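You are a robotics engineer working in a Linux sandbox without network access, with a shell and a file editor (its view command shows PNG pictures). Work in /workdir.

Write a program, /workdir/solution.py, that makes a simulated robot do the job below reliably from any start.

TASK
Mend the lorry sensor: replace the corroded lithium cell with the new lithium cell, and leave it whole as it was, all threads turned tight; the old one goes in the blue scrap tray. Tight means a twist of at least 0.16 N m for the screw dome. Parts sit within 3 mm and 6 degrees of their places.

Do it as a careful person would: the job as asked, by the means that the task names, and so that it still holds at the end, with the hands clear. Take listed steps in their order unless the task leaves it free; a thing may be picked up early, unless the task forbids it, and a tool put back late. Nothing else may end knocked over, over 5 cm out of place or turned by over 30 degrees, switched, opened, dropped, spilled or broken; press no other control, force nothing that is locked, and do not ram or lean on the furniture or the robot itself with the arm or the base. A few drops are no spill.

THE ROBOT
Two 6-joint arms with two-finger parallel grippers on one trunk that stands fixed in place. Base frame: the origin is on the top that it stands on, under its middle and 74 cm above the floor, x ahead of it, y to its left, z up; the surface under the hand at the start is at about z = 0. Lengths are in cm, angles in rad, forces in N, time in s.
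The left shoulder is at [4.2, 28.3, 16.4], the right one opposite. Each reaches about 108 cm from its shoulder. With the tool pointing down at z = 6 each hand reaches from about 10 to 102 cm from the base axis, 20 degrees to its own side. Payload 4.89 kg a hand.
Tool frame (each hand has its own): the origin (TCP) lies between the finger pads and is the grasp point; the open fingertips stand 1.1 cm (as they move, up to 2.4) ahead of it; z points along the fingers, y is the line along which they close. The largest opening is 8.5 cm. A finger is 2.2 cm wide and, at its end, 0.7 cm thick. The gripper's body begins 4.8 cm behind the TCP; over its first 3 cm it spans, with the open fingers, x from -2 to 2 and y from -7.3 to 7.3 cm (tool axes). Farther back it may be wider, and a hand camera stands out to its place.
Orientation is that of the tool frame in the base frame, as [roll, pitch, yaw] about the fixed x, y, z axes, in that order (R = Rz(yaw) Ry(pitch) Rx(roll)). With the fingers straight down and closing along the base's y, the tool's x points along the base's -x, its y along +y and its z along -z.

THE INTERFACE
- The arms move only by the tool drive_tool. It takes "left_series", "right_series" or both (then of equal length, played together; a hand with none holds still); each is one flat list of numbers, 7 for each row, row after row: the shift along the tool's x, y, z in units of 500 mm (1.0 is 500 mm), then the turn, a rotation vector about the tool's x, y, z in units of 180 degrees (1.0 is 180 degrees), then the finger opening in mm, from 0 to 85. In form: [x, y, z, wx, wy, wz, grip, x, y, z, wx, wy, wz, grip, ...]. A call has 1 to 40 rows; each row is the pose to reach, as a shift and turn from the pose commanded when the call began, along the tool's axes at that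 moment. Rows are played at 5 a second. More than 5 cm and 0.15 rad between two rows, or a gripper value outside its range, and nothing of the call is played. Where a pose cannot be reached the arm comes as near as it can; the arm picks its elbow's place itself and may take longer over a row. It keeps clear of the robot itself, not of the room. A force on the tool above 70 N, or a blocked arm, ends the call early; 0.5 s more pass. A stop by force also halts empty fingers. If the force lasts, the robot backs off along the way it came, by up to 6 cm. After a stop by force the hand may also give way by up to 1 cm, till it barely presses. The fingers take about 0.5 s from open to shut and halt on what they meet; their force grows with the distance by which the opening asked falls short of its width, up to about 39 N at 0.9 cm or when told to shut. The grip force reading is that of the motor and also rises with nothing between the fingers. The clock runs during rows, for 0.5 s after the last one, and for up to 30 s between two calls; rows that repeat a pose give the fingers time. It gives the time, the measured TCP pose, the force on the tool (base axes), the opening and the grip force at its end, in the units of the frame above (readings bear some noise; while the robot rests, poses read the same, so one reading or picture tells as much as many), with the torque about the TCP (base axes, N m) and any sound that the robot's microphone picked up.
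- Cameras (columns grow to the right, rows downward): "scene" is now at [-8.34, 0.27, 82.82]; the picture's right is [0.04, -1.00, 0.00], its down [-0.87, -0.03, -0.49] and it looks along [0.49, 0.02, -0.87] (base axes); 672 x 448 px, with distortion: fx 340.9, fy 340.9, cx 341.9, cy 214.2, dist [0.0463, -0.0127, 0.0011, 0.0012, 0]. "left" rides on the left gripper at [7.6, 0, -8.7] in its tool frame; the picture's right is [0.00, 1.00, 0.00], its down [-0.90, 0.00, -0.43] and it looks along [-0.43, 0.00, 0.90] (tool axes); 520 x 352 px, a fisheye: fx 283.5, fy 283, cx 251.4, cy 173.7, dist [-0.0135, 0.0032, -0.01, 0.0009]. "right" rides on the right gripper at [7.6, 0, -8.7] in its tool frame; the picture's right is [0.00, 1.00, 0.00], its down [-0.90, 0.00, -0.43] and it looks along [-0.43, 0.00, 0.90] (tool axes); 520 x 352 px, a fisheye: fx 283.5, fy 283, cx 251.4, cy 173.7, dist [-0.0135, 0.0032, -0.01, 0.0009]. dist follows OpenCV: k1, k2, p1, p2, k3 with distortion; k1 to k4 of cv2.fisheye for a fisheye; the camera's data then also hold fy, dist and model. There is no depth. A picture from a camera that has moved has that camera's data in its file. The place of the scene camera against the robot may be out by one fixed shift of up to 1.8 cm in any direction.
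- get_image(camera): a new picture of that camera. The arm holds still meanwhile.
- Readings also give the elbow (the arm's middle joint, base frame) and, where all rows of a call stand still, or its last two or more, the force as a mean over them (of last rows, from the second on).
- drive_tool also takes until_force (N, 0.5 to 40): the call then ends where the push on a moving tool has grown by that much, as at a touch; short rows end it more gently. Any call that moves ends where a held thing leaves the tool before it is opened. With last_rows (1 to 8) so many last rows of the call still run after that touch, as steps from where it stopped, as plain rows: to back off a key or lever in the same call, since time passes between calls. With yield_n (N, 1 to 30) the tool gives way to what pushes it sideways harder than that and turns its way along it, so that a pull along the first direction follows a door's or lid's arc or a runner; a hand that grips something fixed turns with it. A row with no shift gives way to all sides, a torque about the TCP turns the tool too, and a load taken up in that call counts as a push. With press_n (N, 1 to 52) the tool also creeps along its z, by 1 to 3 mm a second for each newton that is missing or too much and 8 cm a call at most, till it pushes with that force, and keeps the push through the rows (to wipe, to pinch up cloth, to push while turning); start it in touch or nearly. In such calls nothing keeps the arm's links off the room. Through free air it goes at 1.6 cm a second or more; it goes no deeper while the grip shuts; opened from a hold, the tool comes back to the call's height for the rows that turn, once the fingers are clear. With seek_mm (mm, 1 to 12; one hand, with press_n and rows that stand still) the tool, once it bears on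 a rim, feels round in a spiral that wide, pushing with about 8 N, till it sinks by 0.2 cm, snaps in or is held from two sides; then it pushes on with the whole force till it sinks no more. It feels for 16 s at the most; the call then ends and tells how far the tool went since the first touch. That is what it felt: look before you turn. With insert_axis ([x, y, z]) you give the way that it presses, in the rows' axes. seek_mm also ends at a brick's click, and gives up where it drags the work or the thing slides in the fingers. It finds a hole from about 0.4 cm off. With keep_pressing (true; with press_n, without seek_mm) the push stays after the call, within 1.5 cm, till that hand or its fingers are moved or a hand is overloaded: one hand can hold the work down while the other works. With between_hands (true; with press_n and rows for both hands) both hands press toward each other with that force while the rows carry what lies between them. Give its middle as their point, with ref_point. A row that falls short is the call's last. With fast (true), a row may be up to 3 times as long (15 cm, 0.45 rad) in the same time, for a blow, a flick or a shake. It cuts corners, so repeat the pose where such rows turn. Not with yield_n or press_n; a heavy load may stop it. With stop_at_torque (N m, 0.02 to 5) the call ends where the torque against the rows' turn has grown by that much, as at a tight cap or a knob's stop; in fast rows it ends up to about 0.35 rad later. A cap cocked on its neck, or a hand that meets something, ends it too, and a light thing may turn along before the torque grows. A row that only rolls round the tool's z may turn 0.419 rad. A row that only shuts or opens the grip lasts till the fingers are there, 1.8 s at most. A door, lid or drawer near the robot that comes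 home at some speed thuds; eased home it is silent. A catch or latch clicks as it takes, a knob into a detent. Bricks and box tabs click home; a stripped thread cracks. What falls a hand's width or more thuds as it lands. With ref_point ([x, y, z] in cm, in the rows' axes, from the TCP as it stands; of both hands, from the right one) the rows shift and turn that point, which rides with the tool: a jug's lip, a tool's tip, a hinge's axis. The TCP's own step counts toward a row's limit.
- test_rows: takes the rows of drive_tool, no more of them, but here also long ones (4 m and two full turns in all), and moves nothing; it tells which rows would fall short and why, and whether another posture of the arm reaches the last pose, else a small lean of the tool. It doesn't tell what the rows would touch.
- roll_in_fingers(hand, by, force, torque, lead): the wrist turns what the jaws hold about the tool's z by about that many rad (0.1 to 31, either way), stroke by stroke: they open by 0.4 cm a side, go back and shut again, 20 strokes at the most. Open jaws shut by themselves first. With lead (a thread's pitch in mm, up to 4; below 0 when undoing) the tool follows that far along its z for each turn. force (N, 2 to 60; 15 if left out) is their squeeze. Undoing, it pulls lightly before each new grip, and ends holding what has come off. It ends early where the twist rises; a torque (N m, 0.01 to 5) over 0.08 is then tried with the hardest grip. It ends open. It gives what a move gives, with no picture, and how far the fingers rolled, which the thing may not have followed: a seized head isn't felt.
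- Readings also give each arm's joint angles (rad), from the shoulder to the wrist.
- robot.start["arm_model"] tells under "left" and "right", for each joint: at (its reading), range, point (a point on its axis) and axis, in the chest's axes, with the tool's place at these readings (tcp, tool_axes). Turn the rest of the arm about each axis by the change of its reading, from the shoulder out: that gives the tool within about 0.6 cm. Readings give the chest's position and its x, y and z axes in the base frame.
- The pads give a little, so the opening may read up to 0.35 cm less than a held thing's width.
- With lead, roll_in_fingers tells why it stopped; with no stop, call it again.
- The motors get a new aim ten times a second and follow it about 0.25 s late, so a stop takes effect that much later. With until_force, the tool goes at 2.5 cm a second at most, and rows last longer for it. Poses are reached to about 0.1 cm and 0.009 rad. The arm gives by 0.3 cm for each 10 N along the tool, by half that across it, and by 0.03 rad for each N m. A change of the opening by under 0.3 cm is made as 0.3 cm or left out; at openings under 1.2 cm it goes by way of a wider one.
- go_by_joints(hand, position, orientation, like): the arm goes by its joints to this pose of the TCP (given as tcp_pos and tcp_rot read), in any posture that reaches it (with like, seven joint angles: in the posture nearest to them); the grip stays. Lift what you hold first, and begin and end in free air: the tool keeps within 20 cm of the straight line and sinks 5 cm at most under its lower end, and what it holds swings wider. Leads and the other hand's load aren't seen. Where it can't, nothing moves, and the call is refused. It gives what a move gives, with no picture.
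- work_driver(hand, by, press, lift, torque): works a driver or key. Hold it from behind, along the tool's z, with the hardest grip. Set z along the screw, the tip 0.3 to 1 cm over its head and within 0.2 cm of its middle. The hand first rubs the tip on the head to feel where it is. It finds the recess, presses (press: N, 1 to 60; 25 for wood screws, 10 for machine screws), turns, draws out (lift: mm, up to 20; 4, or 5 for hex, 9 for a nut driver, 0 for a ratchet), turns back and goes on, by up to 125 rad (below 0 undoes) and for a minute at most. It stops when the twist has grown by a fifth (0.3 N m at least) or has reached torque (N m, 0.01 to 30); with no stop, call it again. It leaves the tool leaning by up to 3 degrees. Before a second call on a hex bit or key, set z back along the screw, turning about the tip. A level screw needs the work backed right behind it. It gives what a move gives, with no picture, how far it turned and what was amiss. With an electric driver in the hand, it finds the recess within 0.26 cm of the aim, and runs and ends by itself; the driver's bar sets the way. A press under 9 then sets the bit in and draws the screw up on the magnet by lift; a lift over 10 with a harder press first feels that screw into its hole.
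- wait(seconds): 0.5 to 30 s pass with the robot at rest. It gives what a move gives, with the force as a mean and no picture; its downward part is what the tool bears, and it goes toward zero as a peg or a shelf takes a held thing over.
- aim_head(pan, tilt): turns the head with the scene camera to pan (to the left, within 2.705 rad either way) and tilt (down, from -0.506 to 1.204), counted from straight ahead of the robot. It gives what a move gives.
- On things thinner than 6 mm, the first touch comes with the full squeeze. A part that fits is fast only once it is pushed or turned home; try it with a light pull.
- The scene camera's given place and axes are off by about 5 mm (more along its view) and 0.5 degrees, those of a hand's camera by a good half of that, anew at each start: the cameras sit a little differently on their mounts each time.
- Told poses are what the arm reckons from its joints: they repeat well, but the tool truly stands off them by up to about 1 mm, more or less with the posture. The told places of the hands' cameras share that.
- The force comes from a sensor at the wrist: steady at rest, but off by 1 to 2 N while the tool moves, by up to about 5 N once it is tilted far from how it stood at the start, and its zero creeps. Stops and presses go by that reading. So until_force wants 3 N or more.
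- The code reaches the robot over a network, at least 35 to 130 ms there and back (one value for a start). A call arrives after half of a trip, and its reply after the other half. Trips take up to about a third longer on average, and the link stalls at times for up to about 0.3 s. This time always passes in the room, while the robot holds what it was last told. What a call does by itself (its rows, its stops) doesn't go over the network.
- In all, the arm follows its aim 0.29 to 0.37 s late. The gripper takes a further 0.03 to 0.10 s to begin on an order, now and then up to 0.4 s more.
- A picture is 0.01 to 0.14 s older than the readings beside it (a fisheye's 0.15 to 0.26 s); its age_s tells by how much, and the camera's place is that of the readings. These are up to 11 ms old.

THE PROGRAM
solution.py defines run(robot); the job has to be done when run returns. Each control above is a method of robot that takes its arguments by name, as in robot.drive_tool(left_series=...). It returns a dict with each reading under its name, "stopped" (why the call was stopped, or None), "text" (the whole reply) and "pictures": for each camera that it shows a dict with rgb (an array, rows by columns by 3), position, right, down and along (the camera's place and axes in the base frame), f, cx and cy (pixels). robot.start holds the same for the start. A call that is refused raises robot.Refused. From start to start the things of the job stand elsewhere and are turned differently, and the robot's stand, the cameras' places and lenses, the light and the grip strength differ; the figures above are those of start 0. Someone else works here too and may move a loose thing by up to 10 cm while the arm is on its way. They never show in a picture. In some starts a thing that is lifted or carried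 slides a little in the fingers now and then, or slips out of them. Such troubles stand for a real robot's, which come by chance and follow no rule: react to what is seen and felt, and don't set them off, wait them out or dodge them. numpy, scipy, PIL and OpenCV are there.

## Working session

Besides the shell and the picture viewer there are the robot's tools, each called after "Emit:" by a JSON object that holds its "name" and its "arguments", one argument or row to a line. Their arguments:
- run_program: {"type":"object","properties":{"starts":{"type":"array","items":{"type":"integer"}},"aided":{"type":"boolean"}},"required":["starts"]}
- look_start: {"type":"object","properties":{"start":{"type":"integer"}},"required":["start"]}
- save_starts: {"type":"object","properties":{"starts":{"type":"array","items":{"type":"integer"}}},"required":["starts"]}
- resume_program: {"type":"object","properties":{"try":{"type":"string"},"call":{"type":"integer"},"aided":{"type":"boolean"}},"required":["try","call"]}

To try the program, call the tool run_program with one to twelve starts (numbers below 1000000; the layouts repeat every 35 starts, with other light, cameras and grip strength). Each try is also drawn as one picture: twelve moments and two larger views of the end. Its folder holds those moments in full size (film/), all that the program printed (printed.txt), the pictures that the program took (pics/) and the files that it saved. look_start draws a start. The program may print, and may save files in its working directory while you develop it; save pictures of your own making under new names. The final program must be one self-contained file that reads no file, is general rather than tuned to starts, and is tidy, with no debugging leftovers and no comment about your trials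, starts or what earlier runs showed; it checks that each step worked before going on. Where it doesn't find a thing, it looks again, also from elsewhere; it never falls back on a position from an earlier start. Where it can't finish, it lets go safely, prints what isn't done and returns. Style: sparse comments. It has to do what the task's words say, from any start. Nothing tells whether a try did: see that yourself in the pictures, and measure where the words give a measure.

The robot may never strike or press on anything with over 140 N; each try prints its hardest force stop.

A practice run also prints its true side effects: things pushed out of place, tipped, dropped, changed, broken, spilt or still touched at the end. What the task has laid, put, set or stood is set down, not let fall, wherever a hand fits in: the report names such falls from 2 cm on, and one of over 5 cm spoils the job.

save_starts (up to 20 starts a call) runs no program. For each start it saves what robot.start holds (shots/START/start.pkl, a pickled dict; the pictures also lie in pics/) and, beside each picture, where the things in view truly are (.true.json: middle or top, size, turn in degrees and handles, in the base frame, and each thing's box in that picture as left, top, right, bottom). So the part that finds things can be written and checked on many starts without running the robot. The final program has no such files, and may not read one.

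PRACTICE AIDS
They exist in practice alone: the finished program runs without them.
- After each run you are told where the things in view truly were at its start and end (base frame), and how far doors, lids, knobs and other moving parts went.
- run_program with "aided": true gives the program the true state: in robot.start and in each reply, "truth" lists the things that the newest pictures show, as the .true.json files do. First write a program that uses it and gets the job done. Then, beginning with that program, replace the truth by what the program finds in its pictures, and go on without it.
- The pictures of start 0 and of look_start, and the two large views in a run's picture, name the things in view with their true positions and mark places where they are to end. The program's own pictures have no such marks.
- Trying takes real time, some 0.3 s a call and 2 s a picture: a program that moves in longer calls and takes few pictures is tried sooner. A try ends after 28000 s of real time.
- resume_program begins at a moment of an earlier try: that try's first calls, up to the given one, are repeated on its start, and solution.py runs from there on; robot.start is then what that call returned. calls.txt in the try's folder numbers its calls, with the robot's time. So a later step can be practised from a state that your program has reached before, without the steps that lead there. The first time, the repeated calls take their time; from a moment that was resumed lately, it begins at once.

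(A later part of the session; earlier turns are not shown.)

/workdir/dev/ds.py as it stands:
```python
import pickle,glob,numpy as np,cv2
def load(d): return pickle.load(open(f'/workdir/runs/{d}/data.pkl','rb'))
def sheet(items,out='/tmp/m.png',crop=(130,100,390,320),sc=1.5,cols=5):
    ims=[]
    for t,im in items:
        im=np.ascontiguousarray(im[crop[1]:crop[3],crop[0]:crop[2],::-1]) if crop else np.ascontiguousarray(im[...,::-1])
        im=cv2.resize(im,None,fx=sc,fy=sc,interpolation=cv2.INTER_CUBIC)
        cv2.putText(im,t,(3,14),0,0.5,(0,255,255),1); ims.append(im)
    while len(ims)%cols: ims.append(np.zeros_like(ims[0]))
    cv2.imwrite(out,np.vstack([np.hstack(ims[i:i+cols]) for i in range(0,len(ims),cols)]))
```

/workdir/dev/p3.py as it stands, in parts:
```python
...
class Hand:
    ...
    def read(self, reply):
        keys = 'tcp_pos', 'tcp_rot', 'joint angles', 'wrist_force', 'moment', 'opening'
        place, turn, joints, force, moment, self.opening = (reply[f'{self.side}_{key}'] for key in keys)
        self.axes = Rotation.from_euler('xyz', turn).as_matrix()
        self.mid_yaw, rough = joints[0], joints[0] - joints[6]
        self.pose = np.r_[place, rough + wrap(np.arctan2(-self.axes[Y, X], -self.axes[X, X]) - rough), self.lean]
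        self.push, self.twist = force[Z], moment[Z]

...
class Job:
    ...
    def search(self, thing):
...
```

```bash
cd /workdir/dev && ls && cat mk.sh && wc -l p1.py p2.py p3.py && cat p3.py
```

```text
base.py
dims.py
dims2.py
dims3.py
dims4.py
ds.py
e1.py
e2.py
e3.py
e4.py
e5.py
e6.py
e7.py
e8.py
e9.py
ed.py
h1.py
hooks.py
inject.py
inject2.py
lift.py
mk.sh
mki.sh
mkj.sh
mo.pkl
mont.py
p1.bak2
p1.bak3
p1.py
p2.bak
p2.bak2
p2.bak3
p2.py
p3.bak
p3.bak2
p3.bak3
p3.py
p3_old016.py
sink.py
sol.py
st.py
t1.py
t2.py
t3.py
t4.py
t5.py
u1.py
u10.py
u2.py
u3.py
u4.py
u5.py
u6.py
u7.py
u8.py
u9.py
v0.py
v1.py
vis.py
w1.py
w2.py
w3.py
w4.py
w5.py
#!/bin/bash
cd /workdir/dev
cat p1.py p2.py p3.py > sol.py
if [ "$1" = final ]; then cp sol.py ../solution.py; else cat sol.py hooks.py > ../solution.py; fi
python3 -m py_compile ../solution.py && echo built $(wc -l < sol.py)
  247 p1.py
  154 p2.py
  627 p3.py
 1028 total
class Trouble(Exception):
    """A step went wrong."""


def tip_reach(opening):
    """How far the fingertips stand ahead of the TCP."""
    return float(np.interp(opening, [1.4, 2.4, 3.5, 4.5, 5.8, 7.0, 8.5], [2.39, 2.35, 2.26, 2.11, 1.88, 1.56, 1.05]))


def pointing_down(pose):
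    return frame(pose) * (-1, 1, -1)


class Hand:
    """One arm with its fingers down: pose is where it is, aim where it was told to be, lean its pitch and roll."""

    def __init__(self, robot, side):
        self.robot, self.side, self.lean = robot, side, np.zeros(2)
        self.read(robot.start)
        self.aim, self.aim_axes = self.pose.copy(), self.axes
        self.asked = min(self.opening, 8.5)

    def read(self, reply):
        keys = 'tcp_pos', 'tcp_rot', 'joint angles', 'wrist_force', 'moment', 'opening'
        place, turn, joints, force, moment, self.opening = (reply[f'{self.side}_{key}'] for key in keys)
        self.axes = Rotation.from_euler('xyz', turn).as_matrix()
        self.mid_yaw, rough = joints[0], joints[0] - joints[6]
        self.pose = np.r_[place, rough + wrap(np.arctan2(-self.axes[Y, X], -self.axes[X, X]) - rough), self.lean]
        self.push, self.twist = force[Z], moment[Z]

    def within_range(self, yaw):
        return self.mid_yaw + float(np.clip(wrap(yaw - self.mid_yaw), -2.9, 2.9))

    def move(self, xy=None, z=None, yaw=None, opening=None, step=4.0, hold=1, **feel):
        """Go in a straight line. Returns whether one of the feel options stopped it."""
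        goal = level(self.aim if xy is None else xy, self.aim[Z] if z is None else z,
                     self.aim[YAW] if yaw is None else yaw)
        goal[PITCH:] = self.lean
        self.asked = self.asked if opening is None else min(opening, 8.5)
        way = goal - self.aim
        n = max(1, int(np.ceil(max(np.linalg.norm(way[:3]) / step, np.abs(way[YAW:]).sum() / 0.13))))
        path = [self.aim + way * min(1, i / n) for i in range(1, n + 1 + hold)]
        for first in range(0, len(path), 23):
            poses, rows = path[first:first + 23], []
            for pose in poses:
                turn = Rotation.from_matrix(self.aim_axes.T @ pointing_down(pose)).as_rotvec()
                rows += [*(pose - self.aim)[:3] @ self.aim_axes / 50, *turn / np.pi, self.asked * 10]
            reply = self.robot.drive_tool(**{f'{self.side}_series': [float(v) for v in rows]}, **feel)
            self.read(reply)
            stopped = reply['stopped'] or ''
            self.aim, self.aim_axes = poses[-1].copy(), pointing_down(poses[-1])
            if "row's line" in stopped:
                self.aim[Z] = self.pose[Z]
            elif stopped or 'press_n' in feel:
                self.aim, self.aim_axes = self.pose.copy(), self.axes
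            if stopped:
                if 'asked' in stopped:
                    return True
                raise Trouble(stopped)
        if apart(self.pose, self.aim) > 1.0 or abs(self.pose[Z] - self.aim[Z]) > 2.0:
            self.aim, self.aim_axes = self.pose.copy(), self.axes
            raise Trouble('the arm fell short of its aim')
        if hold and abs(self.pose[Z] - self.aim[Z]) > 0.2 and abs(self.push) < 3:
            self.aim[Z] = self.pose[Z]  # pressing leaves the arm's own aim lower than it was told
        return False

    def correct(self, goal, z, **feel):
        """Go to that height while taking out the miss from the goal's place and yaw."""
        aim = self.aim + 0.8 * (goal - self.pose)
        return self.move(aim, z + 0.5 * (self.aim[Z] - self.pose[Z]), aim[YAW], **feel)

    def fingers(self):
        """Convex solids that cover the fingers."""
        w, tip, solids = self.opening / 2, tip_reach(self.opening), []
        for s in (-1, 1):
            solids += [box((-1.1, 1.1), (s * w, s * (w + 0.75)), (tip - 3.9, tip)),
                       np.vstack([box((-0.8, 0.8), (s * (w + 0.7), s * (w + 1.3)), (tip - 1.2,)),
                                  box((-1.6, 1.6), (s * (w + 0.6), s * (w + 2.4)), (tip - 3.9,))]),
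                       box((-2, 2), (s * w, s * 7.3), (tip - 3.7, -5))]
        return [solid @ self.axes.T + self.pose[:3] for solid in solids]


class Job:
    def __init__(self, robot):
        self.robot = robot
        self.hand = hand = Hand(robot, 'right')
        pic = robot.start['pictures']['right']
        self.camera = hand.axes.T @ (pic['position'] - hand.pose[:3]), hand.axes.T @ camera_axes(pic)
        self.mount = np.zeros(6)
        self.board = self.free = None
        self.where, self.ruled_out, self.missed, self.regripped, self.fallen = {}, [], [], [], []
        self.inside = {DOME, RADIO, CLAMP, OLD_CELL}
        self.held = self.in_hand = self.as_gripped = None
        self.hover, self.undone, self.twist = HOVER, 0.0, 0.0

    # Seeing

    def look(self, blank_held=True):
        hand = self.hand
        pic = self.robot.get_image(camera='right')['pictures']['right']
        view = View(pic, hand.pose[:3] + hand.axes @ self.camera[0], hand.axes @ self.camera[1], self.mount)
        solids = hand.fingers()
        if self.held and blank_held:
            solids.append(placed(self.held.solid, shifted(hand.pose, self.in_hand)))
        view.hidden = view.cover(solids, 3)
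        return view

    def place_board(self, view):
        """Note where the green board lies, by its far edge, and where it is bare. Returns whether it is in the view."""
        points = grid(level((35, 0), BOARD_TOP), 70, 0.5)
        mat = (view.colours(points)[0][..., MAT] > 0.5) & (np.abs(points[..., X] - 35) < 30)
        room = clearance(mat, 0.5)
        _, labels, stats, _ = cv2.connectedComponentsWithStats((room > 1).astype(np.uint8))
        areas = stats[1:, cv2.CC_STAT_AREA]
        if not len(areas) or areas.max() < 4000:
            return False
        board = labels == 1 + areas.argmax()
        low, high = points[board].min(0), points[board].max(0)
        self.board = np.array([high[X] + 1 - BOARD_HALF[X], (low[Y] + high[Y]) / 2])
        in_reach = np.linalg.norm(points[..., :2] - LEFT_SHOULDER, axis=-1) > 27
        self.free = points[board & in_reach & (room > 5.5)]
        return True

    def find_board(self):
        pic = self.robot.start['pictures']['scene']
        for pan in (0.0, 0.5, -0.5, None):
            if self.place_board(View(pic, pic['position'], camera_axes(pic), np.zeros(6))):
                return
            if pan is not None:
                self.robot.aim_head(pan=pan, tilt=1.05)
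                pic = self.robot.get_image(camera='scene')['pictures']['scene']
        raise Trouble('the green board is not in sight')

    def spot(self, view, thing, middle, reach):
        """Look for a thing in a view. Notes and returns its pose, if it is there."""
        known = self.where.get(thing)
        floors = {BOARD_TOP, PEG_TOP if thing is NEW_CELL else BOARD_TOP, BOARD_TOP if known is None else known[Z]}
        starts = [start for z in floors for start in thing.candidates(view, level(middle, z), reach)]
        other = {NEW_CELL: OLD_CELL, OLD_CELL: NEW_CELL}.get(thing)
        model = COVERED if thing is BODY and DOME in self.inside else thing
        wrong = self.ruled_out + ([self.where[other]] if other in self.where and other not in self.inside else [])
        best, top = None, -np.inf
        for start in starts + ([] if known is None else [known]):
            pose, share = model.fit([view], start, slack=20 if thing is DOME else 12 if thing.large else 7)
            if thing.seat and 0.28 < share < thing.sure:  # it may lean on something
                pose, share = thing.fit([view], pose, ASKEW)
                pose[PITCH:], share = 0, (share - 0.15) * (pose[Z] > BOARD_TOP + 0.15)
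            on_board = (np.abs(pose[:2] - self.board) < BOARD_HALF + 1.2 - thing.half[1]).all()
            merit = share - (0 if known is None else 0.025 * min(apart(pose, known), 10))
            if share > thing.sure and merit > top and on_board and all(apart(pose, place) > 1.5 for place in wrong):
                best, top = pose, merit
        if best is not None:
            was = np.pi / 2 if known is None else known[YAW]
            best[YAW] = was + wrap(best[YAW] - was, np.pi) * (thing.turns > 0)
            self.where[thing] = best
        return best

    def survey(self, wanted):
        """Look down on the board from one high place after another, till the wanted things are found."""
        wanted = set(wanted)
        self.rise()
        for i, (dx, dy, z) in enumerate([(1, 0, 28), (0, -16, 21), (0, 12, 21), (7, -16, 21), (7, 12, 21), (-6, -3, 21)]):
            self.hand.move(self.board + (dx, dy), z, 0.0, 8.5)
            view = self.look()
            if i == 0 and not self.place_board(view):
                raise Trouble('the green board is not under the hand')
            wanted = {thing for thing in wanted if self.spot(view, thing, self.board, 43) is None}
            if not wanted:
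                return
        raise Trouble('not found: ' + ', '.join(thing.name for thing in wanted))

    def grip_yaw(self, thing):
        """The hand's yaw for a thing: in the wrist's range and with room for the fingers."""
        hand, pose, along_body = self.hand, self.where[thing], self.where[BODY][YAW]
        if thing is TRAY:
            return hand.within_range(pose[YAW] + np.pi / 2) if self.held is None else hand.aim[YAW]
        first = np.pi / 2
        if thing.turns or thing is DOME:
            flips = (0, np.pi) if thing is not BODY else (self.in_hand[YAW] if self.held else 0,)
            flip = min(flips, key=lambda f: max(abs(wrap(a - f - hand.mid_yaw)) for a in (pose[YAW], along_body)))
            first = hand.within_range(pose[YAW] - flip)
        if thing.turns:
            return first

        def room(yaw):
            tips = placed(box((-1, 1), np.array([-1, 1]) * (thing.width / 2 + 1.5), (0,)), level(pose, 0, yaw))
            return min(2.0, *(other.distance(place, tips).min() for other, place in self.where.items()
                              if other is not thing and other not in self.inside))
        return max((hand.within_range(first + turn) for turn in (0, -0.5, 0.5, -1.0, 1.0, -1.57)), key=room)

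    def find(self, thing):
        """Hover over a thing and measure it from there; search if it has been moved. Returns the view."""
        self.ruled_out, turn = [], 0
        for attempt in range(7):
            guess, yaw = self.where[thing], self.grip_yaw(thing)
            self.travel(guess, self.hand.within_range(yaw + turn))
            view = self.look()
            pose = self.spot(view, thing, guess, 12)
            if pose is None:
                self.ruled_out += [guess] if turn else []
                self.search(thing)
                turn = np.pi if apart(self.where[thing], guess) < 1.5 else 0  # glare depends on the side
            elif apart(pose, guess) < 0.6 and (attempt > 1 or thing is TRAY or abs(self.grip_yaw(thing) - yaw) < 0.1):
                return view
        raise Trouble(f'the {thing.name} could not be measured')

    def step_aside(self, ways):
        """Shift the hand for another view, by that of the ways (in its own axes) which leads to easier reach."""
        places = [shifted(self.hand.aim, np.r_[way, 0, 0, 0, 0]) for way in ways]
        self.travel(min(places, key=lambda place: apart(place, EASY_REACH)))

    def search(self, thing):
        for ways in ([(0, 6), (0, -6)], [(7, 0), (-7, 0)]):
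            self.step_aside(ways)
            if self.spot(self.look(), thing, self.where[thing], 14) is not None:
                return
        if self.held:
            raise Trouble(f'the {thing.name} is not in sight')
        self.survey([thing])

    def seat(self, part):
        return self.where[BODY] + [0, 0, part.seat, 0, 0, 0]

    def look_from_behind(self):
        self.travel(self.where[BODY], self.hand.within_range(self.hand.aim[YAW] - np.pi))
        return self.look()

    def seated(self, part):
        """The part's pose if it is seen on its seat in the sensor, from this side or else from the other."""
        pose, share = part.fit([self.find(BODY)], self.seat(part))
        if share < part.sure:
            pose, share = part.fit([self.look_from_behind()], self.seat(part))
        return pose if share > part.sure else None

    def perched(self, part):
        """The part's pose if it has fallen on the sensor."""
        views = [self.find(BODY), self.look_from_behind()]
        starts = []
        for x, y, yaw in box(range(-6, 7), range(-3, 4), (-0.6, 0, 0.6) if part.turns else (0,)):
            out, way = np.hypot(x, y), np.arctan2(y, x) - yaw
            z = np.interp(out, (1.5, 4.5), (part.seat + 0.5, PLATE_TOP - BOARD_TOP))
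            starts += [(x, y, z, yaw, slope * np.cos(way), -slope * np.sin(way))
                       for slope in ((0, 0.7) if 2 <= out <= 4 else (0,))]
        fits = [part.fit(views, shifted(self.where[BODY], start), ASKEW, 12) for start in starts]
        pose, share = part.fit(views, max(fits, key=lambda fit: fit[1])[0], ASKEW)
        return pose if share > part.sure + 0.08 else None

    def lying(self, part):
        """The pose of a loose part; two views tell what it lies on."""
        views = [self.find(part)]
        self.step_aside([(6, 0), (0, 6), (0, -6)])
        views.append(self.look())
        pose, share = part.fit(views, self.where[part], (1, 1, 1, 0.3, 0, 0), slack=12)
        leaning, more = part.fit(views, self.where[part], ASKEW, slack=12)
        if more > max(share + 0.15, part.sure) and tilt(leaning) > 0.1:
            return leaning
        if share < 0.9 * part.sure:
            raise Trouble(f'the {part.name} looks different from two places')
        floor = PEG_TOP if pose[Z] > BOARD_TOP + 0.3 else BOARD_TOP
        for thing, top in ((TRAY, TRAY_FLOOR), (BODY, PLATE_TOP)):
            if thing.distance(self.where[thing], pose) < 0:
                floor = top
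        if pose[Z] < floor + 0.3:
            pose = part.fit(views, level(pose, floor, pose[YAW]))[0]
        if part is DOME:
            pose[YAW] += lettering(views[0], pose)
        return pose

    def locate(self, part):
        """The pose of a part, in the sensor or loose."""
        pose = self.seated(part) if part in self.inside else None
< truncated lines 346-364 >
...0, 1, 0, 0), 12, mount)
        if share < CLOSED.sure or min(CLOSED.fit([view], pose, slack=2)[1] for view in views) < 0.5:
            raise Trouble('the views of the sensor do not agree')
        self.mount, self.where[BODY] = mount, pose

    # Moving

    def safe_height(self):
        """The lowest height at which the hand and its load clear everything, even if the load sinks in the fingers."""
        if self.held is None:
            return self.hover
        top = BOARD_TOP + RADIO.seat + RADIO.height if self.held is DOME else POST_TOP
        return top + 0.1 + self.held.height - self.held.bite - self.in_hand[Z]

    def rise(self):
        for _ in range(2):
            if self.hand.pose[Z] < self.safe_height() - 0.2:
                self.hand.move(z=self.safe_height(), step=1.0 if self.held else 2.0)

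    def travel(self, xy, yaw=None):
        self.rise()
        self.hand.lean = np.zeros(2)
        self.hand.move(xy, self.safe_height(), yaw, step=2.0 if self.held else 4.0)
        self.check_grip()

    def check_grip(self):
        if self.held and abs(self.hand.opening - self.held.width) > 0.3:
            raise Trouble(f'the {self.held.name} has left the fingers')

    def grip(self, part, pose, yaw, bite):
        """Shut the fingers on a part; after a miss they come less wide, to fit a tight spot."""
        hand = self.hand
        goal = np.r_[placed((0, 0, bite + tip_reach(part.width)), pose), yaw, 0, 0]
        self.rise()
        axes = frame(pose) @ frame(level((0, 0), 0, yaw - pose[YAW]))
        hand.lean = Rotation.from_matrix(axes).as_euler('ZYX')[1:] * MAX_LEAN / max(tilt(pose), MAX_LEAN)
        hand.move(goal, self.hover, yaw, part.width + (0.6 if self.missed.count(part) % 2 else 1.4))
        if hand.move(z=goal[Z] + 0.4, step=0.5, until_force=6) or hand.correct(goal, goal[Z], step=0.2, until_force=6):
            raise Trouble(f'the fingers met something on the way to the {part.name}')
        hand.correct(goal, goal[Z])
        hand.move(opening=0, hold=3)
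        if abs(hand.opening - part.width) > 0.15:
            raise Trouble(f'the fingers did not close on the {part.name}')

    def pick(self, part, pose):
        hand = self.hand
        yaw = self.grip_yaw(BODY if part in self.inside else part)
        if part.turns:
            yaw += wrap(pose[YAW] - yaw, np.pi)
        elif part not in self.inside:
            yaw = hand.within_range(yaw + 0.8 * (self.missed.count(part) // 2))
        slant = max(tilt(pose) - MAX_LEAN, 0)
        try:
            self.grip(part, pose, yaw, part.bite + slant)
        except Trouble:
            self.missed.append(part)
            self.clear_way(part)
            raise
        self.missed = [other for other in self.missed if other is not part]
        if tilt(pose) > 0.1:
            hang = tip_reach(part.width) + part.bite + slant * (1 + part.half[0])
            self.held, self.in_hand = part, level((0, 0), -hang, pose[YAW] - yaw)
            raise Trouble(f'the {part.name} does not lie flat')
        in_hand = relative(pose, hand.pose)
        in_hand[Y] = 0
        if part is not DOME:
            in_hand[YAW] = np.pi * abs(round(wrap(in_hand[YAW]) / np.pi)) * (part.turns > 0)
        view = self.look()
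        seen, share = part.fit([view], shifted(hand.pose, in_hand), (1, 0.1, 0, 0.02, 0, 0))
        if share > 0.5 and abs(relative(seen, hand.pose)[X] - in_hand[X]) > 0.2:
            raise Trouble(f'the {part.name} is not where it should be in the fingers')
        self.held, self.in_hand, self.as_gripped = part, in_hand, relative(seen, hand.pose)
        bottom = hand.aim[Z]
        hand.move(z=bottom + 0.7, step=0.2)
        if part in self.inside:
            before, after = (COVERED.fit([v], self.where[BODY], slack=20)[0] for v in (view, self.look()))
            if apart(before, after) > 0.35:
                hand.move(z=bottom, step=0.2)
                self.held = None
                raise Trouble(f'the {part.name} lifts the sensor with it')
        self.inside.discard(part)
        self.rise()

    def clear_way(self, part):
        """Move the loose dome aside if it stands too close to a part for the fingers."""
        self.recover()
        if part is not DOME and DOME not in self.inside:
            pose = self.locate(DOME)
            if DOME.distance(pose, self.where[part]) < 4.5:
                self.pick(DOME, pose)
                self.park()

    def slid(self, view):
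        """How far the held part seems to have moved in the fingers since it was gripped."""
        seen, share = self.held.fit([view], shifted(self.hand.pose, self.as_gripped), (1, 0.1, 0, 0.02, 0, 0))
        return apart(relative(seen, self.hand.pose), self.as_gripped) if share > 0.45 else np.inf

    def release(self):
        part, self.held = self.held, None
        self.where[part] = shifted(self.hand.pose, self.in_hand)
        self.hand.move(opening=part.width + 1.4, hold=2)
        self.rise()

    def set_down(self, xy, floor):
        """Lower the held part till it touches and let go, unless something is in the way."""
        hand, part = self.hand, self.held
        self.travel(xy)
        z = floor - self.in_hand[Z]
        if hand.move(z=z + 0.4 + part.height - part.bite, step=0.5, hold=0, until_force=5):
            return False
        hand.move(z=z - 1.2, step=0.12, hold=0, until_force=4)
        self.check_grip()
        self.release()
        self.where[part][Z] = floor
        return True

    def park(self):
        """Set the held part down on the nearest free place on the board."""
        for attempt in range(6):
            room = np.min([thing.distance(pose, self.free) for thing, pose in self.where.items()
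                           if thing is not self.held and thing not in self.inside], 0)
            offset = self.free[:, :2] - self.where[BODY][:2]
            cost = np.hypot(*offset.T) + 0.3 * np.maximum(offset[:, Y], 0) + 20 * np.maximum(6.0 - room, 0)
            place = self.free[cost.argmin()]
            self.travel(place)
            kinds, seen = self.look().colours(grid(level(place, BOARD_TOP), 6, 0.25))
            bare = clearance((kinds[..., MAT] > 0.5) | ~seen, 0.25)[24, 24] > self.held.half[0] + 1
            if (bare or attempt > 2) and self.set_down(place, BOARD_TOP):
                return
            self.free = self.free[np.linalg.norm(self.free - place, axis=1) > 3]
        raise Trouble('there is no free place on the board')

    def recover(self):
        """Get the hand empty and clear."""
        hand, part = self.hand, self.held
        if part:
            hand.move(hold=2)
            if abs(hand.opening - part.width) <= 0.3:
                return self.park()
            self.held, self.hover = None, HOVER + part.height
            self.fallen.append(part)
            self.where[part] = level(hand.pose, BOARD_TOP, hand.pose[YAW] + self.in_hand[YAW])
            if BODY.distance(self.where[BODY], hand.pose) < 2:
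                self.inside.add(part)
        elif hand.asked == 0:
            hand.move(opening=hand.opening + 1.4, hold=2)
        self.rise()
        if hand.asked < 2.5:
            hand.move(opening=4.0, hold=2)

    def persist(self, step, *args):
        """Repeat a step till it reports its goal as reached."""
        reason, empty = 'too many attempts', True
        for _ in range(10):
            try:
                if not empty:
                    self.recover()
                    empty = True
                if step(*args):
                    return
            except Trouble as trouble:
                reason, empty = str(trouble), False
        raise Trouble(reason)

    # Steps of the job

    def prepare(self):
        self.where = {}
        self.survey([BODY, TRAY, NEW_CELL])
        self.calibrate()
        return True

    def grip_dome(self, rise, turn):
        body = self.where[BODY]
        self.grip(DOME, body + [0, 0, DOME_HOME + rise, 0, 0, 0], self.hand.mid_yaw + turn, 2.0)
        return body

    def unscrew(self):
        """One stroke of the dome, pressing on it so that the body can't turn along."""
        hand = self.hand
        self.find(BODY)
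        back = 1.2 if DOME in self.fallen else 0.0  # fallen back on the thread, it has to be turned in first
        body = self.grip_dome(THREAD_RISE * min(1, self.undone / THREAD_TURN), back - STROKE / 2)
        start, press = hand.aim[YAW] - back, 10 if self.undone else 16
        hand.move(yaw=start, hold=3, press_n=press)
        hand.move(body, yaw=start + 0.8, hold=0, press_n=press)
        if abs(hand.twist) > 0.4:
            hand.move(body, yaw=start, hold=0, press_n=press)
            raise Trouble('the dome does not come loose')
        for turn in (3.2, STROKE):
            hand.move(body, yaw=start + turn, hold=0, press_n=10)
        hand.move(opening=DOME.width + 1.4, hold=2)
        self.undone += STROKE - back

    def take_off_dome(self):
        """The dome's turn past the thread's end is carried along, so that it ends facing as it did."""
        while DOME in self.inside and (DOME not in self.fallen or self.seated(DOME) is not None):
            self.unscrew()
            if self.undone > THREAD_TURN:
                break
        return self.take_out(DOME, self.undone - THREAD_TURN if DOME in self.inside else 0.0)

    def take_out(self, part, turn=0.0):
        pose = self.locate(part)
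        if BODY.distance(self.where[BODY], pose) > part.half[0]:
            return True
        self.pick(part, pose + [0, 0, 0, turn, 0, 0])
        self.park()
        return False

    def scrap(self):
        pose = self.locate(OLD_CELL)
        if OLD_CELL not in self.inside:
            self.find(TRAY)
            if TRAY.distance(self.where[TRAY], pose) < -1.0:
                return True
            pose = self.locate(OLD_CELL)
        self.pick(OLD_CELL, pose)
        self.find(TRAY)
        if not self.set_down(self.where[TRAY], TRAY_FLOOR):
            raise Trouble('something is in the way in the tray')
        return False

    def insert(self):
        """Lower the held part onto its seat, feeling round for the way in if it lands on something."""
        hand, part = self.hand, self.held
        self.find(BODY)
        if self.regripped.count(part) < 3 and self.slid(self.look(blank_held=False)) > 0.1:
            self.regripped.append(part)
            raise Trouble(f'the {part.name} has slid in the fingers')
        seat = self.seat(part)
        yaw = self.grip_yaw(BODY)
        if abs(yaw - hand.aim[YAW]) > 0.2:
            self.travel(seat, yaw)
        goal = shifted(level(seat, seat[Z], yaw), np.r_[-self.in_hand[:3], 0, 0, 0])
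        rim, play, hop = part.entry
        for dx, dy in ((0, 0), (0, 0), (1, 0), (-1, 0), (0, 1), (0, -1), (2, 0), (-2, 0)):
            aim = shifted(goal, np.r_[dx * hop, dy * hop, 0, 0, 0, 0])
            hand.correct(aim, goal[Z] + rim + 0.5)
            hand.correct(aim, goal[Z] + rim + 0.3)
            hand.correct(aim, goal[Z] + rim + 0.15)
            touched = hand.move(z=goal[Z] - 0.8, step=0.12, hold=0, until_force=5)
            self.check_grip()
            if not touched:
                raise Trouble(f'the {part.name} met no seat')
            if hand.pose[Z] - goal[Z] < play:
                self.release()
                self.inside.add(part)
                return
            hand.move(z=max(hand.pose[Z] + 0.3, goal[Z] + rim + 0.5), step=0.4)
        raise Trouble(f'the {part.name} does not go in')

    def put_in(self, part):
        pose = self.locate(part)
        miss = relative(pose, self.seat(part))
        if part in self.inside and np.hypot(miss[X], miss[Y]) < 0.17 and abs(miss[YAW]) < 0.08:
            return True
        self.pick(part, pose)
        self.insert()
        return False

    def tighten(self):
        """One stroke of the dome; at the thread's end, snug it up in small steps while reading the twist."""
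        hand = self.hand
        self.find(BODY)
        body = self.grip_dome(0.2, STROKE / 2)
        hand.move(hold=3, press_n=14)
        home = False
        for _ in range(2):
            home = home or hand.move(body, yaw=hand.aim[YAW] - STROKE / 2, hold=0, press_n=14, stop_at_torque=0.25)
            home = home or hand.twist > 0.17
        self.twist = 0.0
        if home:
            hand.move(hold=3, press_n=15)
            hand.move(z=hand.aim[Z] - 0.4)
            firm = 0
            for _ in range(30):
                hand.move(yaw=hand.aim[YAW] - 0.012)
                self.twist = hand.twist
                firm += self.twist > 0.33
                if self.twist > 0.42 or firm > 7:
                    break
        hand.move(opening=DOME.width + 1.4, hold=2)
        self.rise()
        return self.twist > 0.3

    def inspect(self):
        """Check from two sides that the dome sits as low as it did."""
        views = [self.find(BODY), self.look_from_behind()]
        home = self.where[BODY] + [0, 0, DOME_HOME, 0, 0, 0]
        pose, share = DOME.fit(views, home, (1, 1, 1, 0, 0, 0))
        if share < DOME.sure or pose[Z] > home[Z] + 0.15:
            raise Trouble('the dome stands proud of its seat')
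        return True

    def make_room(self):
        for hand in (Hand(self.robot, 'left'), self.hand):
            hand.move(z=max(hand.aim[Z], 33), hold=0)
            hand.move((36, max(hand.aim[Y], 46)) if hand.side == 'left' else (36, hand.aim[Y]), hold=0)
        self.find_board()
        return True

    def finish(self):
        self.recover()
        self.hand.move(z=max(self.hand.aim[Z], 24))
        return True


def run(robot):
    job = Job(robot)
    steps = [('make room', job.make_room),
             ('find the sensor, the new cell and the tray', job.prepare),
             ('unscrew the dome and take it off', job.take_off_dome),
             ('take out the radio board', job.take_out, RADIO),
             ('take out the cell clamp', job.take_out, CLAMP),
             ('put the corroded cell in the tray', job.scrap),
             ('put in the new cell', job.put_in, NEW_CELL),
             ('put back the cell clamp', job.put_in, CLAMP),
             ('put back the radio board', job.put_in, RADIO),
             ('put on the dome', job.put_in, DOME),
             ('tighten the dome', job.tighten),
             ('check the dome', job.inspect),
             ('check the tray', job.scrap)]
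    done, reason = 0, None
    try:
        for _, *step in steps:
            job.persist(*step)
            done += 1
    except (Trouble, robot.Refused) as trouble:
        reason = trouble
    try:
        job.persist(job.finish)
    except (Trouble, robot.Refused) as trouble:
        print(f'The hand could not be cleared: {trouble}')
    if reason:
        print(f'Stopped: {reason}. Not done: ' + '; '.join(step[0] for step in steps[done:]) + '.')
    else:
        print(f'The sensor is mended, its dome tightened to {job.twist:.2f} N m; the corroded cell is in the tray.')
```

```bash
cd /workdir/dev && cat p1.py | head -120; sed -n 340,368p p3.py; cat hooks.py; ls ../; cat u9.py
```

```text
"""Mend the lorry sensor: open it, swap its lithium cell, rebuild it and screw the dome tight."""
import cv2
import numpy as np
from scipy.spatial.transform import Rotation

# Lengths are in cm. A pose is [x, y, z, yaw, pitch, roll] of the middle of a thing's underside.
X, Y, Z, YAW, PITCH, ROLL = range(6)
LIGHT, GREEN, WARM = range(3)
MAT, GREY, GOLD, BLUE = range(4)

LEFT_SHOULDER = (4.2, 28.3)
EASY_REACH = (34, -5)
BOARD_HALF = np.array([16.5, 40])
BOARD_TOP = 1.1
PEG_TOP = 1.9
TRAY_FLOOR = 1.5
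PLATE_TOP = 2.1
POST_TOP = 5.3
HOVER = 9.5
DOME_HOME = 1.25
THREAD_RISE = 0.38
THREAD_TURN = 3 * np.pi
STROKE = 5.6
MAX_LEAN = 0.55
ASKEW = (1, 1, 0.7, 0.3, 0.2, 0.2)


def frame(pose):
    return Rotation.from_euler('ZYX', pose[3:6]).as_matrix()


def placed(points, pose):
    return np.asarray(points, float) @ frame(pose).T + pose[:3]


def level(xy, z, yaw=0.0):
    return np.array([xy[0], xy[1], z, yaw, 0, 0], float)


def shifted(pose, delta):
    """The pose moved along its own level axes."""
    c, s = np.cos(pose[YAW]), np.sin(pose[YAW])
    return pose + np.r_[c * delta[X] - s * delta[Y], s * delta[X] + c * delta[Y], delta[2:6]]


def relative(pose, origin):
    """The shift that takes origin to pose."""
    d = pose - origin
    c, s = np.cos(origin[YAW]), np.sin(origin[YAW])
    return np.r_[c * d[X] + s * d[Y], c * d[Y] - s * d[X], d[2:6]]


def apart(a, b):
    return float(np.hypot(a[0] - b[0], a[1] - b[1]))


def tilt(pose):
    return float(np.hypot(*pose[PITCH:]))


def wrap(angle, period=2 * np.pi):
    return (angle + period / 2) % period - period / 2


def ramp(value, low, high):
    return np.clip((value - low) / (high - low), 0, 1)


def circle(radius, z, x=0.0):
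    a = np.linspace(0, 2 * np.pi, 40, endpoint=False)
    return np.c_[x + radius * np.cos(a), radius * np.sin(a), np.full(len(a), z)]


def oblong(hx, hy, z, corner=0.0):
    a = np.linspace(0, np.pi / 2, 6 if corner else 1)
    return np.vstack([np.c_[sx * (hx - corner) + corner * np.cos(a + k * np.pi / 2),
                            sy * (hy - corner) + corner * np.sin(a + k * np.pi / 2), np.full(len(a), z)]
                      for k, (sx, sy) in enumerate([(1, 1), (-1, 1), (-1, -1), (1, -1)])])


def box(xs, ys, zs):
    return np.array([[x, y, z] for x in xs for y in ys for z in zs], float)


def along(loop, spacing):
    """Evenly spaced points on a closed polygon, with their tangents."""
    side = np.roll(loop, -1, 0) - loop
    length = np.linalg.norm(side, axis=1) + 1e-9
    ends = np.cumsum(length)
    n = max(10, int(ends[-1] / spacing))
    s = (np.arange(n) + 0.5) * ends[-1] / n
    i = np.searchsorted(ends, s)
    tangent = side[i] / length[i, None]
    return loop[i] + tangent * (s - ends[i] + length[i])[:, None], tangent


def sample(image, uv):
    uv = np.asarray(uv, np.float32)
    flat = uv.reshape(-1, uv.shape[-2], 2)
    out = cv2.remap(image, flat, None, cv2.INTER_LINEAR, borderMode=cv2.BORDER_REPLICATE)
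    return out.reshape(uv.shape[:-1] + image.shape[2:])


def tints(rgb):
    """Log brightness, greenness and warmth; the last two hardly change with shade."""
    r, g, b = np.moveaxis(np.log(rgb + 6.0), -1, 0)
    return np.stack([(r + g + b) / 3, g - (r + b) / 2, r - b], -1)


def grid(middle, half, step):
    s = np.arange(-round(half / step), round(half / step) + 1) * step
    u, v = np.meshgrid(s, s)
    return placed(np.dstack([u, v, 0 * u]), middle)


def clearance(bare, step):
    """For each point of a grid, the distance to the nearest one that is not bare."""
    return step * cv2.distanceTransform(bare.astype(np.uint8), cv2.DIST_L2, 5)


            yaw = hand.within_range(yaw + 0.8 * (self.missed.count(part) // 2))
        slant = max(tilt(pose) - MAX_LEAN, 0)
        try:
            self.grip(part, pose, yaw, part.bite + slant)
        except Trouble:
            self.missed.append(part)
            self.clear_way(part)
            raise
        self.missed = [other for other in self.missed if other is not part]
        if tilt(pose) > 0.1:
            hang = tip_reach(part.width) + part.bite + slant * (1 + part.half[0])
            self.held, self.in_hand = part, level((0, 0), -hang, pose[YAW] - yaw)
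            raise Trouble(f'the {part.name} does not lie flat')
        in_hand = relative(pose, hand.pose)
        in_hand[Y] = 0
        if part is not DOME:
            in_hand[YAW] = np.pi * abs(round(wrap(in_hand[YAW]) / np.pi)) * (part.turns > 0)
        view = self.look()
        seen, share = part.fit([view], shifted(hand.pose, in_hand), (1, 0.1, 0, 0.02, 0, 0))
        if share > 0.5 and abs(relative(seen, hand.pose)[X] - in_hand[X]) > 0.2:
            raise Trouble(f'the {part.name} is not where it should be in the fingers')
        self.held, self.in_hand, self.as_gripped = part, in_hand, relative(seen, hand.pose)
        bottom = hand.aim[Z]
        hand.move(z=bottom + 0.7, step=0.2)
        if part in self.inside:
            before, after = (COVERED.fit([v], self.where[BODY], slack=20)[0] for v in (view, self.look()))
            if apart(before, after) > 0.35:
                hand.move(z=bottom, step=0.2)
                self.held = None


# ---- development hooks
import pickle as _pk, time as _time
_LOG = open('log.txt', 'w'); _DATA = []; _T = [0.0]; _DEPTH = [0]
np.set_printoptions(precision=2, suppress=True, linewidth=220)
def _log(*a): print('%6.1f' % _T[0], ' ' * _DEPTH[0], *a, file=_LOG, flush=True)
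def _s(v):
    if isinstance(v, Thing): return v.name
    if isinstance(v, View): return 'view%d' % getattr(v, 'n', -1)
    if isinstance(v, (list, tuple, set)): return '[' + ','.join(_s(x) for x in v) + ']'
    if isinstance(v, np.ndarray): return str(v[:4]) if v.ndim == 1 else 'arr'
    if isinstance(v, float): return '%.2f' % v
    return getattr(v, '__name__', str(v))
def _wrap(cls, name, quiet=False):
    f = getattr(cls, name)
    def g(self, *a, **k):
        if not quiet: _log('>', name, *map(_s, a))
        _DEPTH[0] += 1
        try: r = f(self, *a, **k)
        except Trouble as e:
            if not getattr(e, 'seen', 0): _log('!! TROUBLE', e, self.hand.pose[:4] if hasattr(self, 'hand') else '', _TXT[0][:300] if 'short' in str(e) else ''); e.seen = 1; _TR.append(str(e)[:110]); _TR.count(_TR[-1]) < 3 and print('t=%.0f' % _T[0], 'TROUBLE', _TR[-1])
            raise
        finally: _DEPTH[0] -= 1
        if quiet: _log('=', name, *map(_s, a), '->', _s(r))
        return r
    g.__name__ = name
    setattr(cls, name, g)
for _n in 'perched clear_way survey search locate calibrate pick park set_down recover unscrew take_out scrap insert put_in tighten inspect release'.split(): _wrap(Job, _n)
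for _n in 'spot slid grip'.split(): _wrap(Job, _n, True)
_wrap(Job, 'find', True)
_look = Job.look
def _look2(self, *a, **k):
    v = _look(self, *a, **k); v.n = len(_DATA)
    _DATA.append(dict(pic=v.pic, told=v.told, mount=self.mount.copy(), pose=(self.hand.pose[:3].copy(), self.hand.axes), op=self.hand.opening, t=_T[0], truth=_TRUTH[0],
                      held=self.held and self.held.name, in_hand=self.in_hand, where={t.name: p.copy() for t, p in self.where.items()}))
    return v
Job.look = _look2
_fit = Thing.fit
def _fit2(self, views, start, *a, **k):
    r = _fit(self, views, start, *a, **k)
    import sys
    if sys._getframe(1).f_code.co_name not in ('spot', '<genexpr>', '<listcomp>') and not (sys._getframe(1).f_code.co_name == 'perched' and len(a) == 2): _log('  fit', self.name, _s(views), _s(start), '->', _s(r[0]), '%.2f' % r[1])
    elif sys._getframe(2).f_code.co_name == 'pick': _log('  LIFT', _s(r[0]), '%.2f' % r[1])
    elif r[1] > 0.4: _SP.append('%.2f' % r[1])
    return r
_SP = []
Thing.fit = _fit2
_spot = Job.spot
def _spot2(self, *a):
    _SP.clear(); r = _spot(self, *a); _log('    shares', *_SP); return r
Job.spot = _spot2
_TR = []; _TRUTH = [None]; _TXT = ['']
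class _Proxy:
    def __init__(s, r): s._r = r; s.n = 0
    def __getattr__(s, name):
        f = getattr(s._r, name)
        if name in ('start', 'Refused'): return f
        def g(**k):
            r = f(**k); s.n += 1; _TXT[0] = r['text']; _T[0] = r.get('t', _T[0])
            if 'truth' in r:
                t = r['truth']; _TRUTH[0] = {x['name']: x for x in (t['things'] if isinstance(t, dict) else t)}
            feel = {a: b for a, b in k.items() if 'series' not in a and a != 'camera'}
            sound = [x for x in r['text'].split('\n') if 'sound' in x.lower() or 'hear' in x.lower()]
            if name == 'drive_tool' and (feel or r['stopped'] or sound or k.get('right_series', [1])[-1] == 0):
                _log('   #%d' % s.n, feel or '', r['right_tcp_pos'], 'y%.2f' % (r['right_joint angles'][0] - r['right_joint angles'][6]), 'F', r['right_wrist_force'], 'M', r['right_moment'][2], 'op', r['right_opening'], (r['stopped'] or '')[:150].replace('the force on the tool changed by as much as was asked; the commanded pose now lies on the row', 'TOUCH')[:70 if 'asked' not in (r['stopped'] or '') else 45], sound or '')
            if sound: print('t=%.0f' % _T[0], sound)
            return r
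        return g
_run = run
def run(robot):
    try: _run(_Proxy(robot))
    except Exception as e:
        import traceback; print('CRASH', repr(e)[:100], [(x.name, x.lineno) for x in traceback.extract_tb(e.__traceback__)][-2:])
    finally:
        print('t=%.0f' % _T[0], 'pics', len(_DATA)); _pk.dump(_DATA, open('data.pkl', 'wb'))
__pycache__
dev
pics
runs
shots
solution.py
start0
import glob,json,sys,cv2,numpy as np
import ds
items=[]
for r in sorted(glob.glob(f'/workdir/runs/{sys.argv[1]}*')):
    fs=sorted(glob.glob(r+'/pics/*right.png'))[1:]
    E=np.array([json.load(open(f[:-4]+'.json'))['position'] for f in fs])
    n=[int(f.split('/')[-1][:3]) for f in fs]
    pairs=[i for i in range(30,len(fs)-2) if n[i+1]==n[i]+1]
    print(r[-3:],len(fs),pairs)
    for i in pairs[:3]: items.append((f'{r[-3:]} #{i+2}',cv2.imread(fs[i+2])[...,::-1]))
ds.sheet(items,crop=(182,130,322,290),sc=1.05,cols=9)
```

```bash
cd /workdir/runs && ls | tail -20 && python3 - <<'E'
import glob,re,numpy as np
vals={}
for f in sorted(glob.glob('/workdir/runs/0[23]*/log.txt')):
    L=open(f).read().split('\n')
    i=0
    while i<len(L):
        if '> unscrew' in L[i]:
            j=i+1; tw=[]
            while j<len(L) and not re.search(r'> (unscrew|take_out|recover)',L[j]):
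                m=re.search(r"press_n': (\d+)\}.* M (\S+)",L[j])
                if m: tw.append(float(m.group(2)))
                j+=1
            vals.setdefault(f.split('/')[-2],[]).append(tw)
            i=j
        else: i+=1
first=[v[0] for v in vals.values() if v and len(v[0])==4]
second=[v[1] for v in vals.values() if len(v)>1 and len(v[1])==4]
for a in (first,second):
    a=np.array(a); print(len(a),a.min(0),a.max(0))
for k,v in vals.items():
    if len(v)>2: print(k,v)
E
```

```text
037_start202
037_start203
037_start319
037_start320
037_start323
037_start324
038_start201
038_start204
038_start205
038_start206
038_start207
038_start306
038_start319
038_start320
039_start201
039_start204
039_start205
039_start306
039_start319
039_start320
118 [-0.13 -0.08 -0.07 -0.08] [ 0.16  0.05 -0.01 -0.01]
118 [-0.03 -0.08 -0.07 -0.09] [ 0.04  0.    0.05 -0.01]
037_start200 [[0.0, -0.05, -0.04, -0.04], [0.01, -0.03, -0.03, -0.05], [], [], [], [], [], [], [], [], []]
037_start202 [[0.02, -0.03, -0.04, -0.03], [0.01, -0.03, -0.02, -0.03], [0.01, -0.46, 0.06], [0.02, -0.04, -0.05, -0.06]]
037_start319 [[0.02, -0.03, -0.03, -0.06], [0.01, -0.02, -0.05, -0.04], [], [], [], [], [], [], [], [], []]
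037_start320 [[0.0, -0.04, -0.03, -0.06], [0.0, -0.04, -0.05, -0.06], [-0.01, -0.5, 0.04], [-0.01, -0.03, -0.05, -0.06]]
037_start323 [[0.0, -0.06, -0.05, -0.06], [-0.01, -0.04, -0.04, -0.06], [], [], [], [], [], [], [], [], []]
039_start201 [[0.02, -0.05, -0.04, -0.03], [0.01, -0.03, -0.04, -0.05], [0.05, -0.03, -0.05, -0.05]]
039_start204 [[-0.01, -0.03, -0.04, -0.05], [-0.02, -0.04, -0.05, -0.05], [0.12, -0.37, -0.44, -0.44]]
039_start205 [[0.03, 0.04, -0.05, -0.05], [0.0, -0.01, -0.04, -0.05], [0.04, -0.03, -0.05, -0.04]]
039_start306 [[0.01, -0.05, -0.06, -0.05], [0.02, -0.04, -0.06, -0.07], [0.04, -0.06, -0.08, -0.06]]
039_start319 [[0.02, -0.03, -0.02, -0.04], [0.03, -0.04, -0.05, -0.04], [0.03, -0.05, -0.03, -0.06]]
039_start320 [[0.02, -0.05, -0.06, -0.04], [0.0, -0.03, -0.04, -0.07], [0.04, -0.03, -0.04, -0.06]]
```

```bash
cd /workdir/dev && sed -i 's/if abs(hand.twist) > 0.4:/if abs(hand.twist) > 0.25:/' p3.py && grep -n 'hand.twist) >' p3.py && ./mk.sh final && tail -5 ../solution.py && grep -n "open(\|pickle\|truth" ../solution.py
```

```text
476:        if abs(hand.twist) > 0.25:
built 1028
        print(f'The hand could not be cleared: {trouble}')
    if reason:
        print(f'Stopped: {reason}. Not done: ' + '; '.join(step[0] for step in steps[done:]) + '.')
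    else:
        print(f'The sensor is mended, its dome tightened to {job.twist:.2f} N m; the corroded cell is in the tray.')
```

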